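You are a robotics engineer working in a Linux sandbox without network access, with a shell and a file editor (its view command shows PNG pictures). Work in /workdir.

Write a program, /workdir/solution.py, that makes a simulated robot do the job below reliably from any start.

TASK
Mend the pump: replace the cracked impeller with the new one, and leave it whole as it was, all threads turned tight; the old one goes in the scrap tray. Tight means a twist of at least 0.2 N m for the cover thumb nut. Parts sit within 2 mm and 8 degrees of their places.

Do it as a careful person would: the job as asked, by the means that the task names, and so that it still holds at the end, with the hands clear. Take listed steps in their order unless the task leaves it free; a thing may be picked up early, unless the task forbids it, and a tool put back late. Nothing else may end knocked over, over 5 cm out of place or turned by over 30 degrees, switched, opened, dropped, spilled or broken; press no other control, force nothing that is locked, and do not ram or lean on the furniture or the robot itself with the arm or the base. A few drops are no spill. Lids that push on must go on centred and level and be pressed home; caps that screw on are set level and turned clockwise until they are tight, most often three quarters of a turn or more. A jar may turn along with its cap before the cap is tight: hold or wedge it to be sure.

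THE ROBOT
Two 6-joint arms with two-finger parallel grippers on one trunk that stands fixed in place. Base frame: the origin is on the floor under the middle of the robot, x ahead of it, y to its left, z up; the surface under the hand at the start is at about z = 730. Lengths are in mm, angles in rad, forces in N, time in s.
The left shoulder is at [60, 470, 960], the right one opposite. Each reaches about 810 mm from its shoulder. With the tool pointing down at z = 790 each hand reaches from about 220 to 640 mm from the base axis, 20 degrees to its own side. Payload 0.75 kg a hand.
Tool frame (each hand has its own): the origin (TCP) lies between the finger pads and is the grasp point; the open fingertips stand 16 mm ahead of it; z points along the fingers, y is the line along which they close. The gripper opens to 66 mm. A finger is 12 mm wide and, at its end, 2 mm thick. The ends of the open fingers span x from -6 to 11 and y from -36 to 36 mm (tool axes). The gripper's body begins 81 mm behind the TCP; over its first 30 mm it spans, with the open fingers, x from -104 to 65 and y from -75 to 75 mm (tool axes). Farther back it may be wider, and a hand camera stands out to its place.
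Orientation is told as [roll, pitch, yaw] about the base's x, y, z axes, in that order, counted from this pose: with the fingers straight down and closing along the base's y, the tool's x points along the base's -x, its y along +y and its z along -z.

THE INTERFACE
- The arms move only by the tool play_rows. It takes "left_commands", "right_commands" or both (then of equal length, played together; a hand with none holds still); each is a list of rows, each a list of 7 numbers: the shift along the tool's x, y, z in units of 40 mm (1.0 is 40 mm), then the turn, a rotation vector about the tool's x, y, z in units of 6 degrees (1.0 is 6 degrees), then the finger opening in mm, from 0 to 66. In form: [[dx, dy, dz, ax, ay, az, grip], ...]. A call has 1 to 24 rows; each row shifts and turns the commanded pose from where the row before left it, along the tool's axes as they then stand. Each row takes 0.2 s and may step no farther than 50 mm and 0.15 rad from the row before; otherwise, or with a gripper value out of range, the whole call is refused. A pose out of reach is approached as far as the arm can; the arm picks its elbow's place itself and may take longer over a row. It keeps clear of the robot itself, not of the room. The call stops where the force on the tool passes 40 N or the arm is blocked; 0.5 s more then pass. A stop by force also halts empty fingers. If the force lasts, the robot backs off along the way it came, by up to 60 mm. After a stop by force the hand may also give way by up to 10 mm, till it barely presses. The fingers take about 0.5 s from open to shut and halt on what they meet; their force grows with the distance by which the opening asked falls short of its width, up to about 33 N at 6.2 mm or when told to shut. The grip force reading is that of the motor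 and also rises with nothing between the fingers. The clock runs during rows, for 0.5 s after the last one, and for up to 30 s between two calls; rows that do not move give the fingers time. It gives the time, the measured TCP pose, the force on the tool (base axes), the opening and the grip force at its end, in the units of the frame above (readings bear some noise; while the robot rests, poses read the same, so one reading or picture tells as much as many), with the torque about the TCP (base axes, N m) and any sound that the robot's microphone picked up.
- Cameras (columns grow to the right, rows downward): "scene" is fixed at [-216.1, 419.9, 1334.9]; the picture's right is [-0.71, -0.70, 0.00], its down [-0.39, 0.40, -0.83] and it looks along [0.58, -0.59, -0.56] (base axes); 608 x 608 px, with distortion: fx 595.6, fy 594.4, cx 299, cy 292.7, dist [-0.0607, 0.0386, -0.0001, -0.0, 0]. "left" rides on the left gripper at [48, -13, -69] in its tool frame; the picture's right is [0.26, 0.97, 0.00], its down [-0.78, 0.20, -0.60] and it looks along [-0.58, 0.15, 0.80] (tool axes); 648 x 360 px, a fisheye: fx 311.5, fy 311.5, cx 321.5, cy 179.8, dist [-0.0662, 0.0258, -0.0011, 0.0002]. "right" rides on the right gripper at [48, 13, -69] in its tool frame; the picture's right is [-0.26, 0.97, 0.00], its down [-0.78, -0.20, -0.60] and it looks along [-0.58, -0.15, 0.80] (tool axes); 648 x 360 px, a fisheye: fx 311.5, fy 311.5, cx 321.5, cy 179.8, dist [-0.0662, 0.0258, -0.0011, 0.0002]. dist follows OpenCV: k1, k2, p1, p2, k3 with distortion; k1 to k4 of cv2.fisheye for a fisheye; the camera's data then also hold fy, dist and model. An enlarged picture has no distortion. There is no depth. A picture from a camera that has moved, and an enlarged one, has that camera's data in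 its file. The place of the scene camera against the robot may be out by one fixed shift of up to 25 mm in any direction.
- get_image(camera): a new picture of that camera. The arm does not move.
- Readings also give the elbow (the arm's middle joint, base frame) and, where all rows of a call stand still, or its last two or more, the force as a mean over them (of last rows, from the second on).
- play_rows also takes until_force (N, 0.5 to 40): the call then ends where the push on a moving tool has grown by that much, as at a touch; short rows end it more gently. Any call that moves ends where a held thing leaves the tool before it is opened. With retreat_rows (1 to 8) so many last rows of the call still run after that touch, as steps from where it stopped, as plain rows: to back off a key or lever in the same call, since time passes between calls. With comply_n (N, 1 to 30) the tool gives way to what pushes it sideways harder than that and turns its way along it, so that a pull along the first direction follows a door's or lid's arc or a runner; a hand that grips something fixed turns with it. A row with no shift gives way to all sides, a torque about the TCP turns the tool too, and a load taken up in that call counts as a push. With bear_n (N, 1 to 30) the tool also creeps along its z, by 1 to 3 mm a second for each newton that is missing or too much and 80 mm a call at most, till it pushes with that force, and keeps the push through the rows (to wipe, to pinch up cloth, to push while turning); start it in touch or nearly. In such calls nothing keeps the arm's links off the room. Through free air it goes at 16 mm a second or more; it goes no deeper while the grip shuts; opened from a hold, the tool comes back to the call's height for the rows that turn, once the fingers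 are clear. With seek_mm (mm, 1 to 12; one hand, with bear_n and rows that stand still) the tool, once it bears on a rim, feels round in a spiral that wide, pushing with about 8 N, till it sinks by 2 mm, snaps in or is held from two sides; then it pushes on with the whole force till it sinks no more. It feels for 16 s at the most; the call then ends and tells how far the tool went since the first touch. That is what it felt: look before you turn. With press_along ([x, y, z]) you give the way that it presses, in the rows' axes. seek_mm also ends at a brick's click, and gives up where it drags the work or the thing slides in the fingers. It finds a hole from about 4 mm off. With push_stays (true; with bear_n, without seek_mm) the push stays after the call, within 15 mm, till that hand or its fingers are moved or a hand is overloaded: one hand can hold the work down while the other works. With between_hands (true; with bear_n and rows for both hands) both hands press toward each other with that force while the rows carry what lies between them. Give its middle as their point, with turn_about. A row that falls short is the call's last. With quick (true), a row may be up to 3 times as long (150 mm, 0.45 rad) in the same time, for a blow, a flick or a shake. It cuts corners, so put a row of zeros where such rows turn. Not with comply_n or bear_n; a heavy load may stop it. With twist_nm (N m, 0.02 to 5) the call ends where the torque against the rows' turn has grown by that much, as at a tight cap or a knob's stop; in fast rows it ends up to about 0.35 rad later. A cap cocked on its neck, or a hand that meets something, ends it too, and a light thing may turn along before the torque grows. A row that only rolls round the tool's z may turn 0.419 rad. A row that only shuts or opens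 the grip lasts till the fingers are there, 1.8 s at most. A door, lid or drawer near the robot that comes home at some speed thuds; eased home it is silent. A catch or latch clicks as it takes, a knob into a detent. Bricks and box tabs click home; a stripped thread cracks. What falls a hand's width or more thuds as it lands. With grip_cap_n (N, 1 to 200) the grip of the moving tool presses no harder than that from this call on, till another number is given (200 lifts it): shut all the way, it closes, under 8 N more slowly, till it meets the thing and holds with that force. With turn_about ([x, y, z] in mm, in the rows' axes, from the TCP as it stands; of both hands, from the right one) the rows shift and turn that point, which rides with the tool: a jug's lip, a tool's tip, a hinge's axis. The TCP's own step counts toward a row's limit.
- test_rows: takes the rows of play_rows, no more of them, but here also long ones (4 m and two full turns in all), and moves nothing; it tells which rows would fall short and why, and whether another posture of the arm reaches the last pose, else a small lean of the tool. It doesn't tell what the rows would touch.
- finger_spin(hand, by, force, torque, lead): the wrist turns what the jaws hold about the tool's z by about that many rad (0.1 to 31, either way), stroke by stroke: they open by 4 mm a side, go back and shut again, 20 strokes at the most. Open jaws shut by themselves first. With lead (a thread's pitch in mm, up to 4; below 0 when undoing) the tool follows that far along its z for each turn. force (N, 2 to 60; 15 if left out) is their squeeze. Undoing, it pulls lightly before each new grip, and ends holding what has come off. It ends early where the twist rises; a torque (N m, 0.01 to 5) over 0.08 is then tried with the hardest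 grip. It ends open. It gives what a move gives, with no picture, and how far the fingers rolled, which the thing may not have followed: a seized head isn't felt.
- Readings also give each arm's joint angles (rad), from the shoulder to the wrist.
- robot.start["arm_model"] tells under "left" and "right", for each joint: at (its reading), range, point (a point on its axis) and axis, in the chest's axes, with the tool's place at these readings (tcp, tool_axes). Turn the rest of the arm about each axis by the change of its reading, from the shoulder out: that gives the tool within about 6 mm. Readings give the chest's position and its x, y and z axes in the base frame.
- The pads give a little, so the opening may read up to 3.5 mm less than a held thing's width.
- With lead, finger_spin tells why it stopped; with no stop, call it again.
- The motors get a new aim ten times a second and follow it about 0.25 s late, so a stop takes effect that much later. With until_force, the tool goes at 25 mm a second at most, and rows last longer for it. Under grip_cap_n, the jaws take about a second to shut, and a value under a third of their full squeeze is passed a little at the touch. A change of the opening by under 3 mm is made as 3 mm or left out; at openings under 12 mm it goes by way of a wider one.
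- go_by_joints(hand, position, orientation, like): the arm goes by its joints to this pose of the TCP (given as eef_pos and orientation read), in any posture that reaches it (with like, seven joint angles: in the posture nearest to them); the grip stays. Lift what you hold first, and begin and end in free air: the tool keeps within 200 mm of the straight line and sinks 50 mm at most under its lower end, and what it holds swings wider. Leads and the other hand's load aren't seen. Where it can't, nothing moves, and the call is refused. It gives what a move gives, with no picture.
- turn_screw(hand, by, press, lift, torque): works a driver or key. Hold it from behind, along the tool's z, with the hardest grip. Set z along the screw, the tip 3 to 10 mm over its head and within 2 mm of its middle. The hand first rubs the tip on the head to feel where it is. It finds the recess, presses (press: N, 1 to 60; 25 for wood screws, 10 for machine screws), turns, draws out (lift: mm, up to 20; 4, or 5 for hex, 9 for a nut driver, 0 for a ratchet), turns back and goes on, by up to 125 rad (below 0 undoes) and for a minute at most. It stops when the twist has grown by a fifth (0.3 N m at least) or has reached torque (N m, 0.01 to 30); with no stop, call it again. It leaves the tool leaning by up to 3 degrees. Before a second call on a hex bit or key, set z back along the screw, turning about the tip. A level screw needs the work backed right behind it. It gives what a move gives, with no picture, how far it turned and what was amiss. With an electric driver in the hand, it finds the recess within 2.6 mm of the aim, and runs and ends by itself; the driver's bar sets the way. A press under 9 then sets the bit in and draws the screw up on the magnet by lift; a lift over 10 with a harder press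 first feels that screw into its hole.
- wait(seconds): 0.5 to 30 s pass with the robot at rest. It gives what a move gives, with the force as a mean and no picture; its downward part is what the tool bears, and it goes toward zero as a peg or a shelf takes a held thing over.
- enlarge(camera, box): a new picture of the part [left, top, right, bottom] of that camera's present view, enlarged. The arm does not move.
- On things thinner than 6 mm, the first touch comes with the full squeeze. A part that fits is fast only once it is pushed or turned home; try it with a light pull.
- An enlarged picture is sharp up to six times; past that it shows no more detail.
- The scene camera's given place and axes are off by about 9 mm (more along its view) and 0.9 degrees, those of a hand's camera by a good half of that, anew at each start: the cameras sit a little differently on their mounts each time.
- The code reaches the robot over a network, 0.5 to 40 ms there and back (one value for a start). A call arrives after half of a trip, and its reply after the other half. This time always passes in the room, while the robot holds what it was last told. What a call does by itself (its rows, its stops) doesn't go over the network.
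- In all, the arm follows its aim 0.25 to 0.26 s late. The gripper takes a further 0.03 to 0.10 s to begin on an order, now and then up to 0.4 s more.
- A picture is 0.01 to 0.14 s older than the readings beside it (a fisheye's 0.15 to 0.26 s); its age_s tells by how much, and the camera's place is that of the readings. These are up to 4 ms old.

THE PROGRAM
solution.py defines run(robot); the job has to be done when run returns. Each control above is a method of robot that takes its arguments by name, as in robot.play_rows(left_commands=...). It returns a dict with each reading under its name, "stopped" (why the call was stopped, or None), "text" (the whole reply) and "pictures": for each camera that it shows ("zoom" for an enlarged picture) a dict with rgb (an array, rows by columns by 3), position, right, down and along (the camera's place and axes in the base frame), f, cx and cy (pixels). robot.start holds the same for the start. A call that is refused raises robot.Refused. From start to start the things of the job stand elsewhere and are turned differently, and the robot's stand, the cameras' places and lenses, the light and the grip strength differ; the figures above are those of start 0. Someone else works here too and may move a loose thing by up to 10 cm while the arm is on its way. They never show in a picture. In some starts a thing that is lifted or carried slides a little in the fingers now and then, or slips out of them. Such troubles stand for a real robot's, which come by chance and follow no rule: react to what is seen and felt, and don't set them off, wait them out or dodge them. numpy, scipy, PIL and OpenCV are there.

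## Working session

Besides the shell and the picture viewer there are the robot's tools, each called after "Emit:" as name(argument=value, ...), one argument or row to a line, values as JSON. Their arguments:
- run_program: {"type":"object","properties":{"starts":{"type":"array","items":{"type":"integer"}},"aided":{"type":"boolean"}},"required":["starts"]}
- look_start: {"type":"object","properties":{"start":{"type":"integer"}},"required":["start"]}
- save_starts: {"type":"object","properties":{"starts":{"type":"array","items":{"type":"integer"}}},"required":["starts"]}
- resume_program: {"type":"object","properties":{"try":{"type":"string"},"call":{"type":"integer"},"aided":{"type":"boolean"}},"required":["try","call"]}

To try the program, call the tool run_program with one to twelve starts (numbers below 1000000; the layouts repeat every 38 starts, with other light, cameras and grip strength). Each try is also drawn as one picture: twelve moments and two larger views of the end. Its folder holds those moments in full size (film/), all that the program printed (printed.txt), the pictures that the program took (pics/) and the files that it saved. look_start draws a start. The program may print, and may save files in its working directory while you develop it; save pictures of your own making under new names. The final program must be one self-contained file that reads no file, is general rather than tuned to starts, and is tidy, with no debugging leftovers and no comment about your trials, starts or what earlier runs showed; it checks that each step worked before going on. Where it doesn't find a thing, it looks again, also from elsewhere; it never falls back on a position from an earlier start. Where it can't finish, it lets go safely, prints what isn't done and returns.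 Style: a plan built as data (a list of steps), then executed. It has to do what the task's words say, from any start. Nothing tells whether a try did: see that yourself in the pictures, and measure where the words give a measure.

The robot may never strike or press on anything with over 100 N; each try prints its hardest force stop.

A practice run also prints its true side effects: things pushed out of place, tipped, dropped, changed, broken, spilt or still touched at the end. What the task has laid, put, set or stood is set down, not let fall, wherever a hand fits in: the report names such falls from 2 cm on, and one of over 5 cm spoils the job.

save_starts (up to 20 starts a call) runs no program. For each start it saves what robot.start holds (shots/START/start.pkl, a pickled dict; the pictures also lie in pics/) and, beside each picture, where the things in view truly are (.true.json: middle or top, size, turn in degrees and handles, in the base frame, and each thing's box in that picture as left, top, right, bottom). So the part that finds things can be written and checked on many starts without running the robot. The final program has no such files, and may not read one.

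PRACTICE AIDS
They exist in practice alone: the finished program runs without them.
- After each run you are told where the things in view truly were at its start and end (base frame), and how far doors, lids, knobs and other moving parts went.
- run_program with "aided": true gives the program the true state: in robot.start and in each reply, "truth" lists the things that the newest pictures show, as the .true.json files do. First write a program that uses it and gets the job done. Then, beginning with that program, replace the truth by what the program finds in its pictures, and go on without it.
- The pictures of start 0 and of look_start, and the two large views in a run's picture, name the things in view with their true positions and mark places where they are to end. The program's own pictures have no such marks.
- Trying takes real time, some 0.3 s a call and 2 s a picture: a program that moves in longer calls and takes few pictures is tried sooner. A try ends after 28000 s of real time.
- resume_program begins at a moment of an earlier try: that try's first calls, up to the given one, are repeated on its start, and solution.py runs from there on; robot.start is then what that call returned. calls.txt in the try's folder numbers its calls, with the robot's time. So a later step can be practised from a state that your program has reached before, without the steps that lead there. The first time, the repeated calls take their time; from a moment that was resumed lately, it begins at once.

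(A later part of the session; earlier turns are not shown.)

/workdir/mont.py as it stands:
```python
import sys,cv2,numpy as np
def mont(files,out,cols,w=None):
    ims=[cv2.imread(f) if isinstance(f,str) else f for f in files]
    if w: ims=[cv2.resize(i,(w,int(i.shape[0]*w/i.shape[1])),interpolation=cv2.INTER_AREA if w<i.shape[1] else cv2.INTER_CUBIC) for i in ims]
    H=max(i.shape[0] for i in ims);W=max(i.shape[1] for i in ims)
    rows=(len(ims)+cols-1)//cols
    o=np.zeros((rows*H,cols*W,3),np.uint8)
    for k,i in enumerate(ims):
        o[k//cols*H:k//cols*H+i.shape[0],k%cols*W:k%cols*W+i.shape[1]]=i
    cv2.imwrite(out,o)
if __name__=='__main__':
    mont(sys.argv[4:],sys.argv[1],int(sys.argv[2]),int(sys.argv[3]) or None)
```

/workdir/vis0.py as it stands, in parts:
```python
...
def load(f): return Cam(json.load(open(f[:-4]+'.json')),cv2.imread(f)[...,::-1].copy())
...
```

View /workdir/v/a.png

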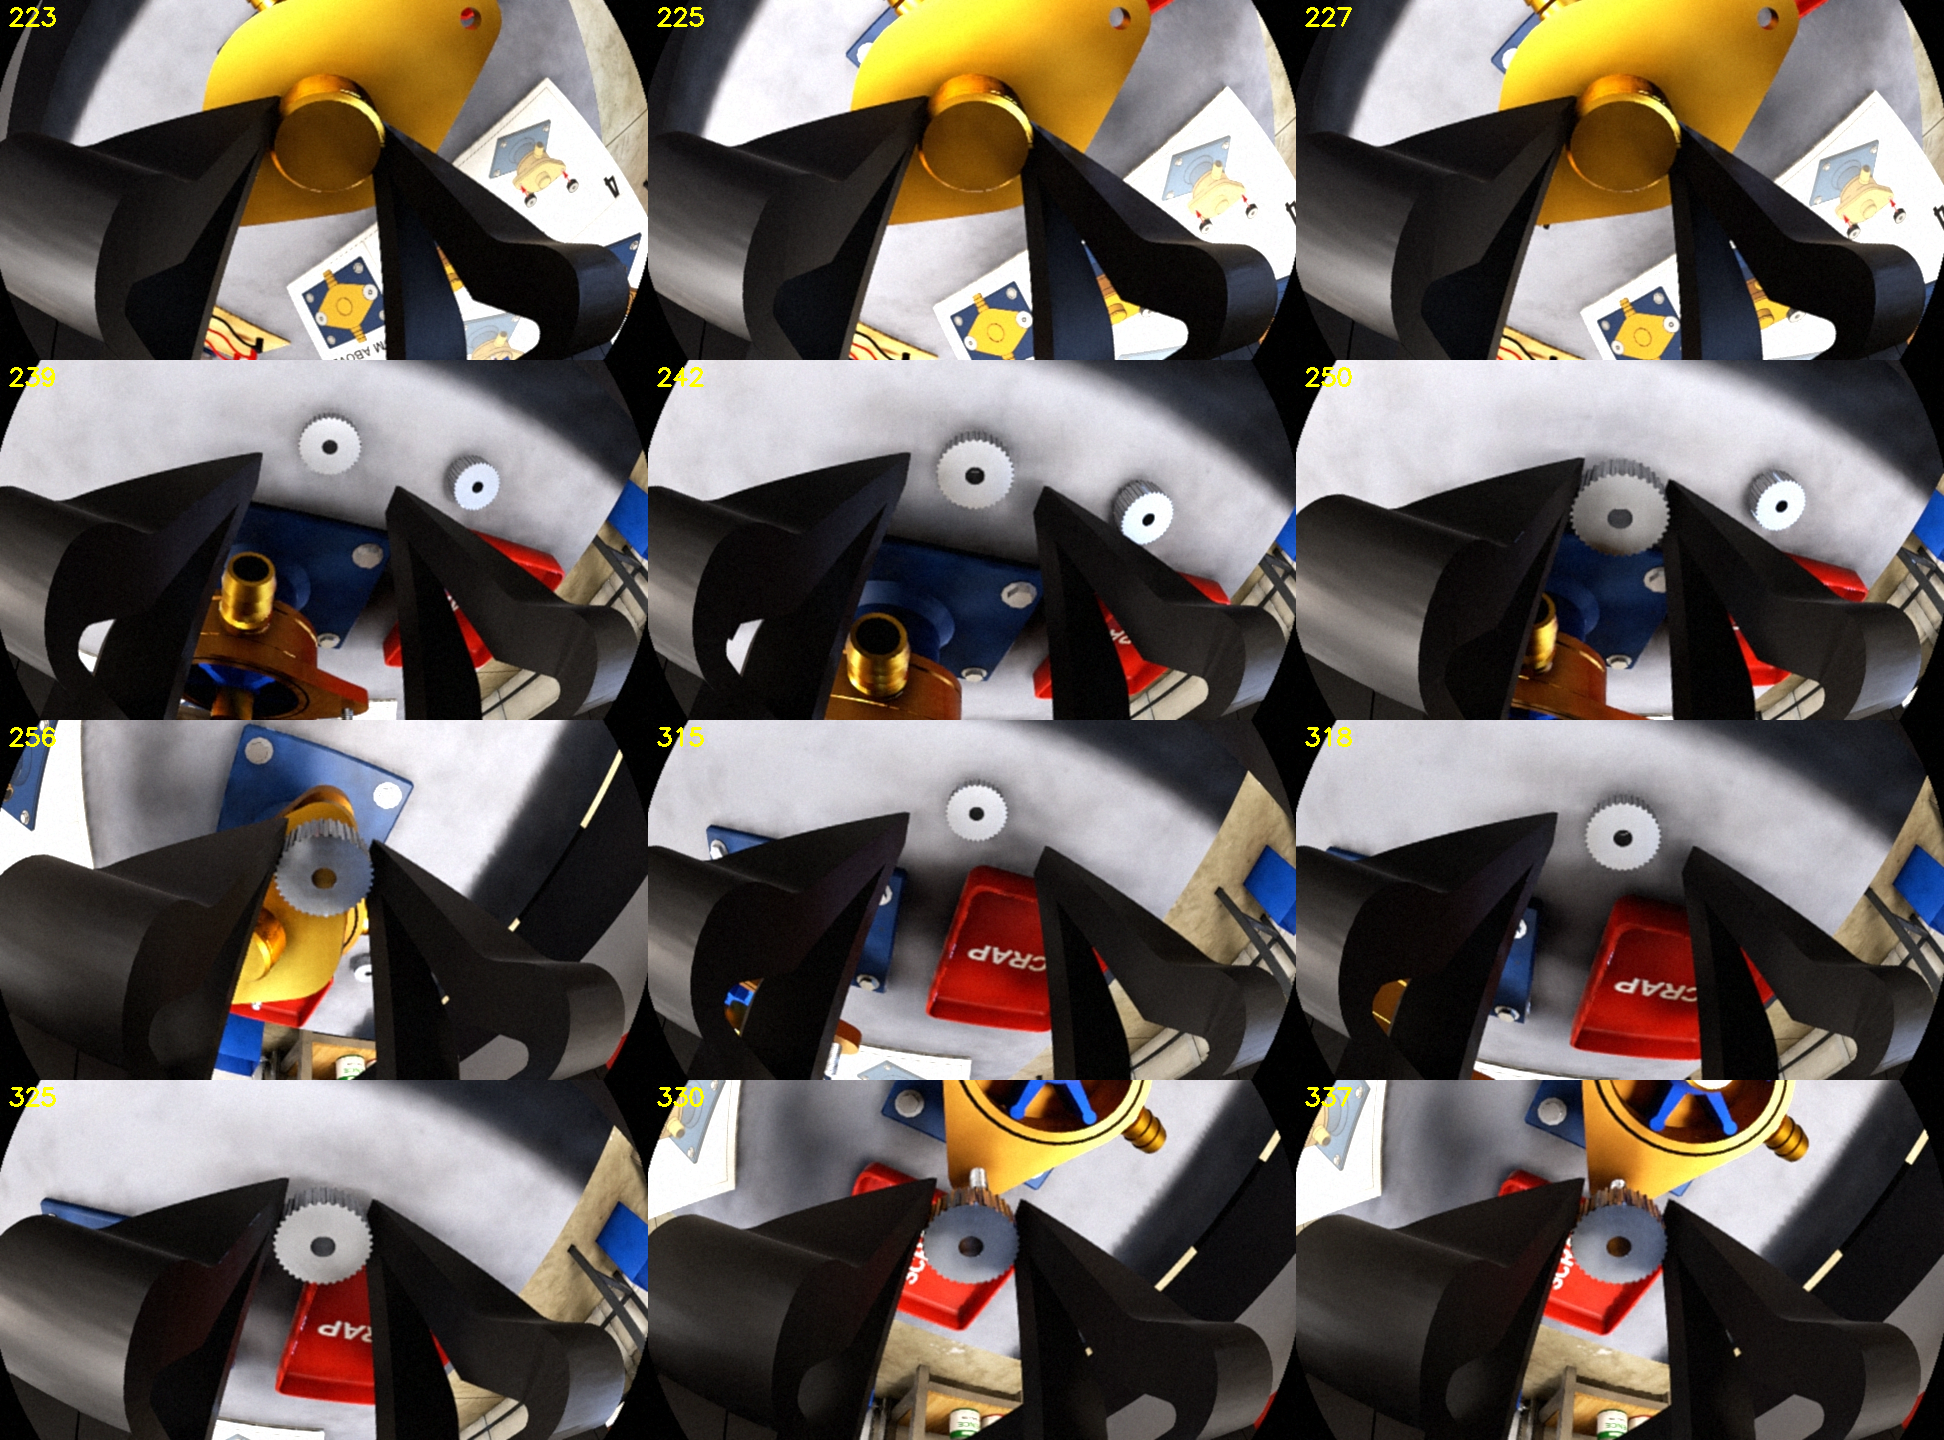

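```bash
cd /workdir; cat > t14.py <<'E'
from dv import *
def truth(s):
    tr={}
    for f in glob.glob(f'shots/{s}/**/*.true.json',recursive=True):
        J=json.load(open(f)); J=J if isinstance(J,list) else J.get('things',J)
        for t in J: tr[t['name']]=t
    return tr
if __name__=='__main__':
  for s in range(38):
    tr=truth(s); P=np.array(tr['pump cover']['centre'])
    o=[]
    for n,t in tr.items():
        if 'leaflet' in n and 'pump' in n or n in('new impeller','scrap tray'): o.append(f"{n[:8]} {(np.array(t['centre'])-P*[1,1,0]).astype(int).tolist()} y{t['yaw']:.0f}"+(f" {t['size']}" if s==0 else ''))
    print(s,P[:2].astype(int),tr['pump cover']['yaw'],' | '.join(sorted(o)))
  print(list(tr))
  st=pickle.load(open('shots/0/start.pkl','rb')); print(st['arm_model']['left']['range'],st['arm_model']['right']['range'])
E
python t14.py
```

```text
0 [350  45] -90.0 new impe [-79, -247, 752] y128 [58.0, 51.0, 44.0] | scrap tr [-10, 150, 741] y-90 [100.0, 120.0, 22.0]
1 [450  -5] -90.0 new impe [-149, -87, 752] y128 | scrap tr [-23, 127, 741] y-88
2 [400  -5] -90.0 new impe [-147, -207, 752] y-68 | scrap tr [22, 150, 741] y-56
3 [450  -5] -90.0 new impe [69, -138, 752] y23 | scrap tr [-93, -134, 741] y-20
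4 [450  -5] -90.0 new impe [6, -133, 752] y-150 | scrap tr [-10, 150, 741] y-90
5 [450  -5] -90.0 new impe [-39, -131, 752] y-131 | scrap tr [-10, 150, 741] y-90
6 [450  95] -90.0 new impe [91, -191, 752] y-111 | scrap tr [-10, 150, 741] y-90
7 [ 450 -105] -90.0 new impe [-135, -62, 752] y-31 | scrap tr [36, 146, 741] y-52
8 [500  95] -90.0 new impe [-27, -141, 752] y-53 | scrap tr [42, 141, 741] y84
9 [450  -5] -90.0 new impe [-45, -118, 752] y-92 | scrap tr [22, 145, 741] y12
10 [350  45] -90.0 new impe [27, -152, 752] y-139 | scrap tr [31, 143, 741] y-167
11 [400  45] -90.0 new impe [9, -163, 752] y-52 | scrap tr [-111, -140, 741] y0
12 [350 145] -90.0 new impe [-37, -164, 752] y4 | scrap tr [-10, 150, 741] y-90
13 [350  45] -90.0 new impe [37, -155, 752] y43 | scrap tr [-10, 150, 741] y-90
14 [400  95] -90.0 new impe [-104, 33, 752] y-105 | scrap tr [46, 136, 741] y-177
15 [400  45] -90.0 new impe [108, -108, 752] y-98 | scrap tr [-50, 120, 741] y-88
16 [450  95] -90.0 new impe [-27, -173, 752] y-127 | scrap tr [-10, 150, 741] y-90
17 [450 -55] -90.0 new impe [30, -175, 752] y3 | scrap tr [-10, 150, 741] y-90
18 [450  -5] -90.0 new impe [4, -125, 752] y149 | scrap tr [4, 135, 741] y88
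19 [350  45] -90.0 new impe [-50, -219, 752] y-72 | scrap tr [9, 144, 741] y111
20 [500  95] -90.0 new impe [-136, -63, 752] y149 | scrap tr [-10, 150, 741] y-90
21 [400  95] -90.0 new impe [-160, -102, 752] y105 | scrap tr [24, 148, 741] y18
22 [450  95] -90.0 new impe [-101, -150, 752] y10 | scrap tr [39, -190, 741] y61
23 [350  95] -90.0 new impe [126, 104, 752] y-74 | scrap tr [3, 133, 741] y0
24 [400 -55] -90.0 new impe [-140, -43, 752] y-46 | scrap tr [15, 147, 741] y127
25 [350  45] -90.0 new impe [82, 43, 752] y145 | scrap tr [-10, 150, 741] y-90
26 [400  45] -90.0 new impe [23, -251, 752] y8 | scrap tr [-10, 150, 741] y-90
27 [450  95] -90.0 new impe [-62, -184, 752] y-6 | scrap tr [21, 136, 741] y103
28 [400  95] -90.0 new impe [82, -114, 752] y148 | scrap tr [18, 150, 741] y-61
29 [450 145] -90.0 new impe [-27, -220, 752] y169 | scrap tr [-10, 150, 741] y-90
30 [350  45] -90.0 new impe [-63, -208, 752] y-113 | scrap tr [-10, 150, 741] y-90
31 [400 145] -90.0 new impe [-62, -188, 752] y22 | scrap tr [-10, 150, 741] y-90
32 [400  -5] -90.0 new impe [98, -118, 752] y170 | scrap tr [13, 139, 741] y3
33 [350  45] -90.0 new impe [15, -209, 752] y-122 | scrap tr [-10, 150, 741] y-90
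34 [450  -5] -90.0 new impe [-151, -41, 752] y11 | scrap tr [-10, 150, 741] y-90
35 [350  95] -90.0 new impe [-23, -163, 752] y-57 | scrap tr [6, 139, 741] y-109
36 [350  45] -90.0 new impe [-136, -29, 752] y-21 | scrap tr [2, 153, 741] y144
37 [400  -5] -90.0 new impe [-134, -64, 752] y172 | scrap tr [-10, 150, 741] y-90
['new impeller', 'pump cover', 'cover thumb nut', 'pump scrap', 'scrap tray', 'leaflet', 'black lead boot']
[[-3.05433, 3.05433], [-1.81514, 1.22173], [0.0, 0.0], [0.03491, 3.10669], [-3.05433, 3.05433], [-1.8326, 2.19911], [-3.05433, 3.05433]] [[-3.05433, 3.05433], [-1.81514, 1.22173], [0.0, 0.0], [0.03491, 3.10669], [-3.05433, 3.05433], [-1.8326, 2.19911], [-3.05433, 3.05433]]
```

```bash
cd /workdir; cat > t15.py <<'E'
from t14 import *
for s in range(38):
    tr=truth(s); P=np.array(tr['pump cover']['centre']); t=tr.get('leaflet'); n=tr['new impeller']
    if t: print(s,(np.array(t['centre'])-P*[1,1,0]).astype(int),t['size'],t['yaw'],(np.array(n['centre'])-P*[1,1,0]).astype(int)[:2], {k:v for k,v in t.items() if k not in('centre','size','yaw','name','box')} if s==0 else '')
E
python t15.py; python - <<'E'
from mont import mont
mont([f'/workdir/shots/{s}/pics/'+[f for f in __import__('os').listdir(f'/workdir/shots/{s}/pics') if 'scene' in f and f.endswith('png')][0] for s in (23,15,6,25,14,36)],'/workdir/v/a.png',3,608)
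E
```

```text
0 [289 -27 856] [420.0, 215.0, 251.0] -82.0 [ -79 -247] {'tilt': 0, 'foot_top_z': [730.0, 981.0]}
2 [ 277 -103  856] [420.0, 215.0, 251.0] -99.0 [-147 -207] 
3 [321 -93 856] [420.0, 215.0, 251.0] -77.0 [  69 -138] 
4 [273 -90 856] [420.0, 215.0, 251.0] -92.0 [   6 -133] 
9 [310 -26 856] [420.0, 215.0, 251.0] -72.0 [ -45 -118] 
10 [ 293 -107  856] [420.0, 215.0, 251.0] -92.0 [  27 -152] 
11 [260 -68 856] [420.0, 215.0, 251.0] -75.0 [   9 -163] 
12 [328 -61 856] [420.0, 215.0, 251.0] -82.0 [ -37 -164] 
13 [297 -17 856] [420.0, 215.0, 251.0] -92.0 [  37 -155] 
15 [298 -44 856] [420.0, 215.0, 251.0] -82.0 [ 108 -108] 
16 [224 -15 856] [420.0, 215.0, 251.0] -92.0 [ -27 -173] 
17 [255 -52 856] [420.0, 215.0, 251.0] -108.0 [  30 -175] 
19 [271 -88 856] [420.0, 215.0, 251.0] -92.0 [ -50 -219] 
23 [294   6 856] [420.0, 215.0, 251.0] -92.0 [126 104] 
24 [314 -59 856] [420.0, 215.0, 251.0] -85.0 [-140  -43] 
25 [ 306 -111  856] [420.0, 215.0, 251.0] -102.0 [82 43] 
28 [275 -92 856] [420.0, 215.0, 251.0] -91.0 [  82 -114] 
29 [243 -47 856] [420.0, 215.0, 251.0] -96.0 [ -27 -220] 
32 [286 -69 856] [420.0, 215.0, 251.0] -83.0 [  98 -118] 
33 [309 -23 856] [420.0, 215.0, 251.0] -79.0 [  15 -209] 
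35 [273 -51 856] [420.0, 215.0, 251.0] -72.0 [ -23 -163] 
36 [ 274 -106  856] [420.0, 215.0, 251.0] -98.0 [-136  -29] 
37 [294 -90 856] [420.0, 215.0, 251.0] -96.0 [-134  -64] 
```

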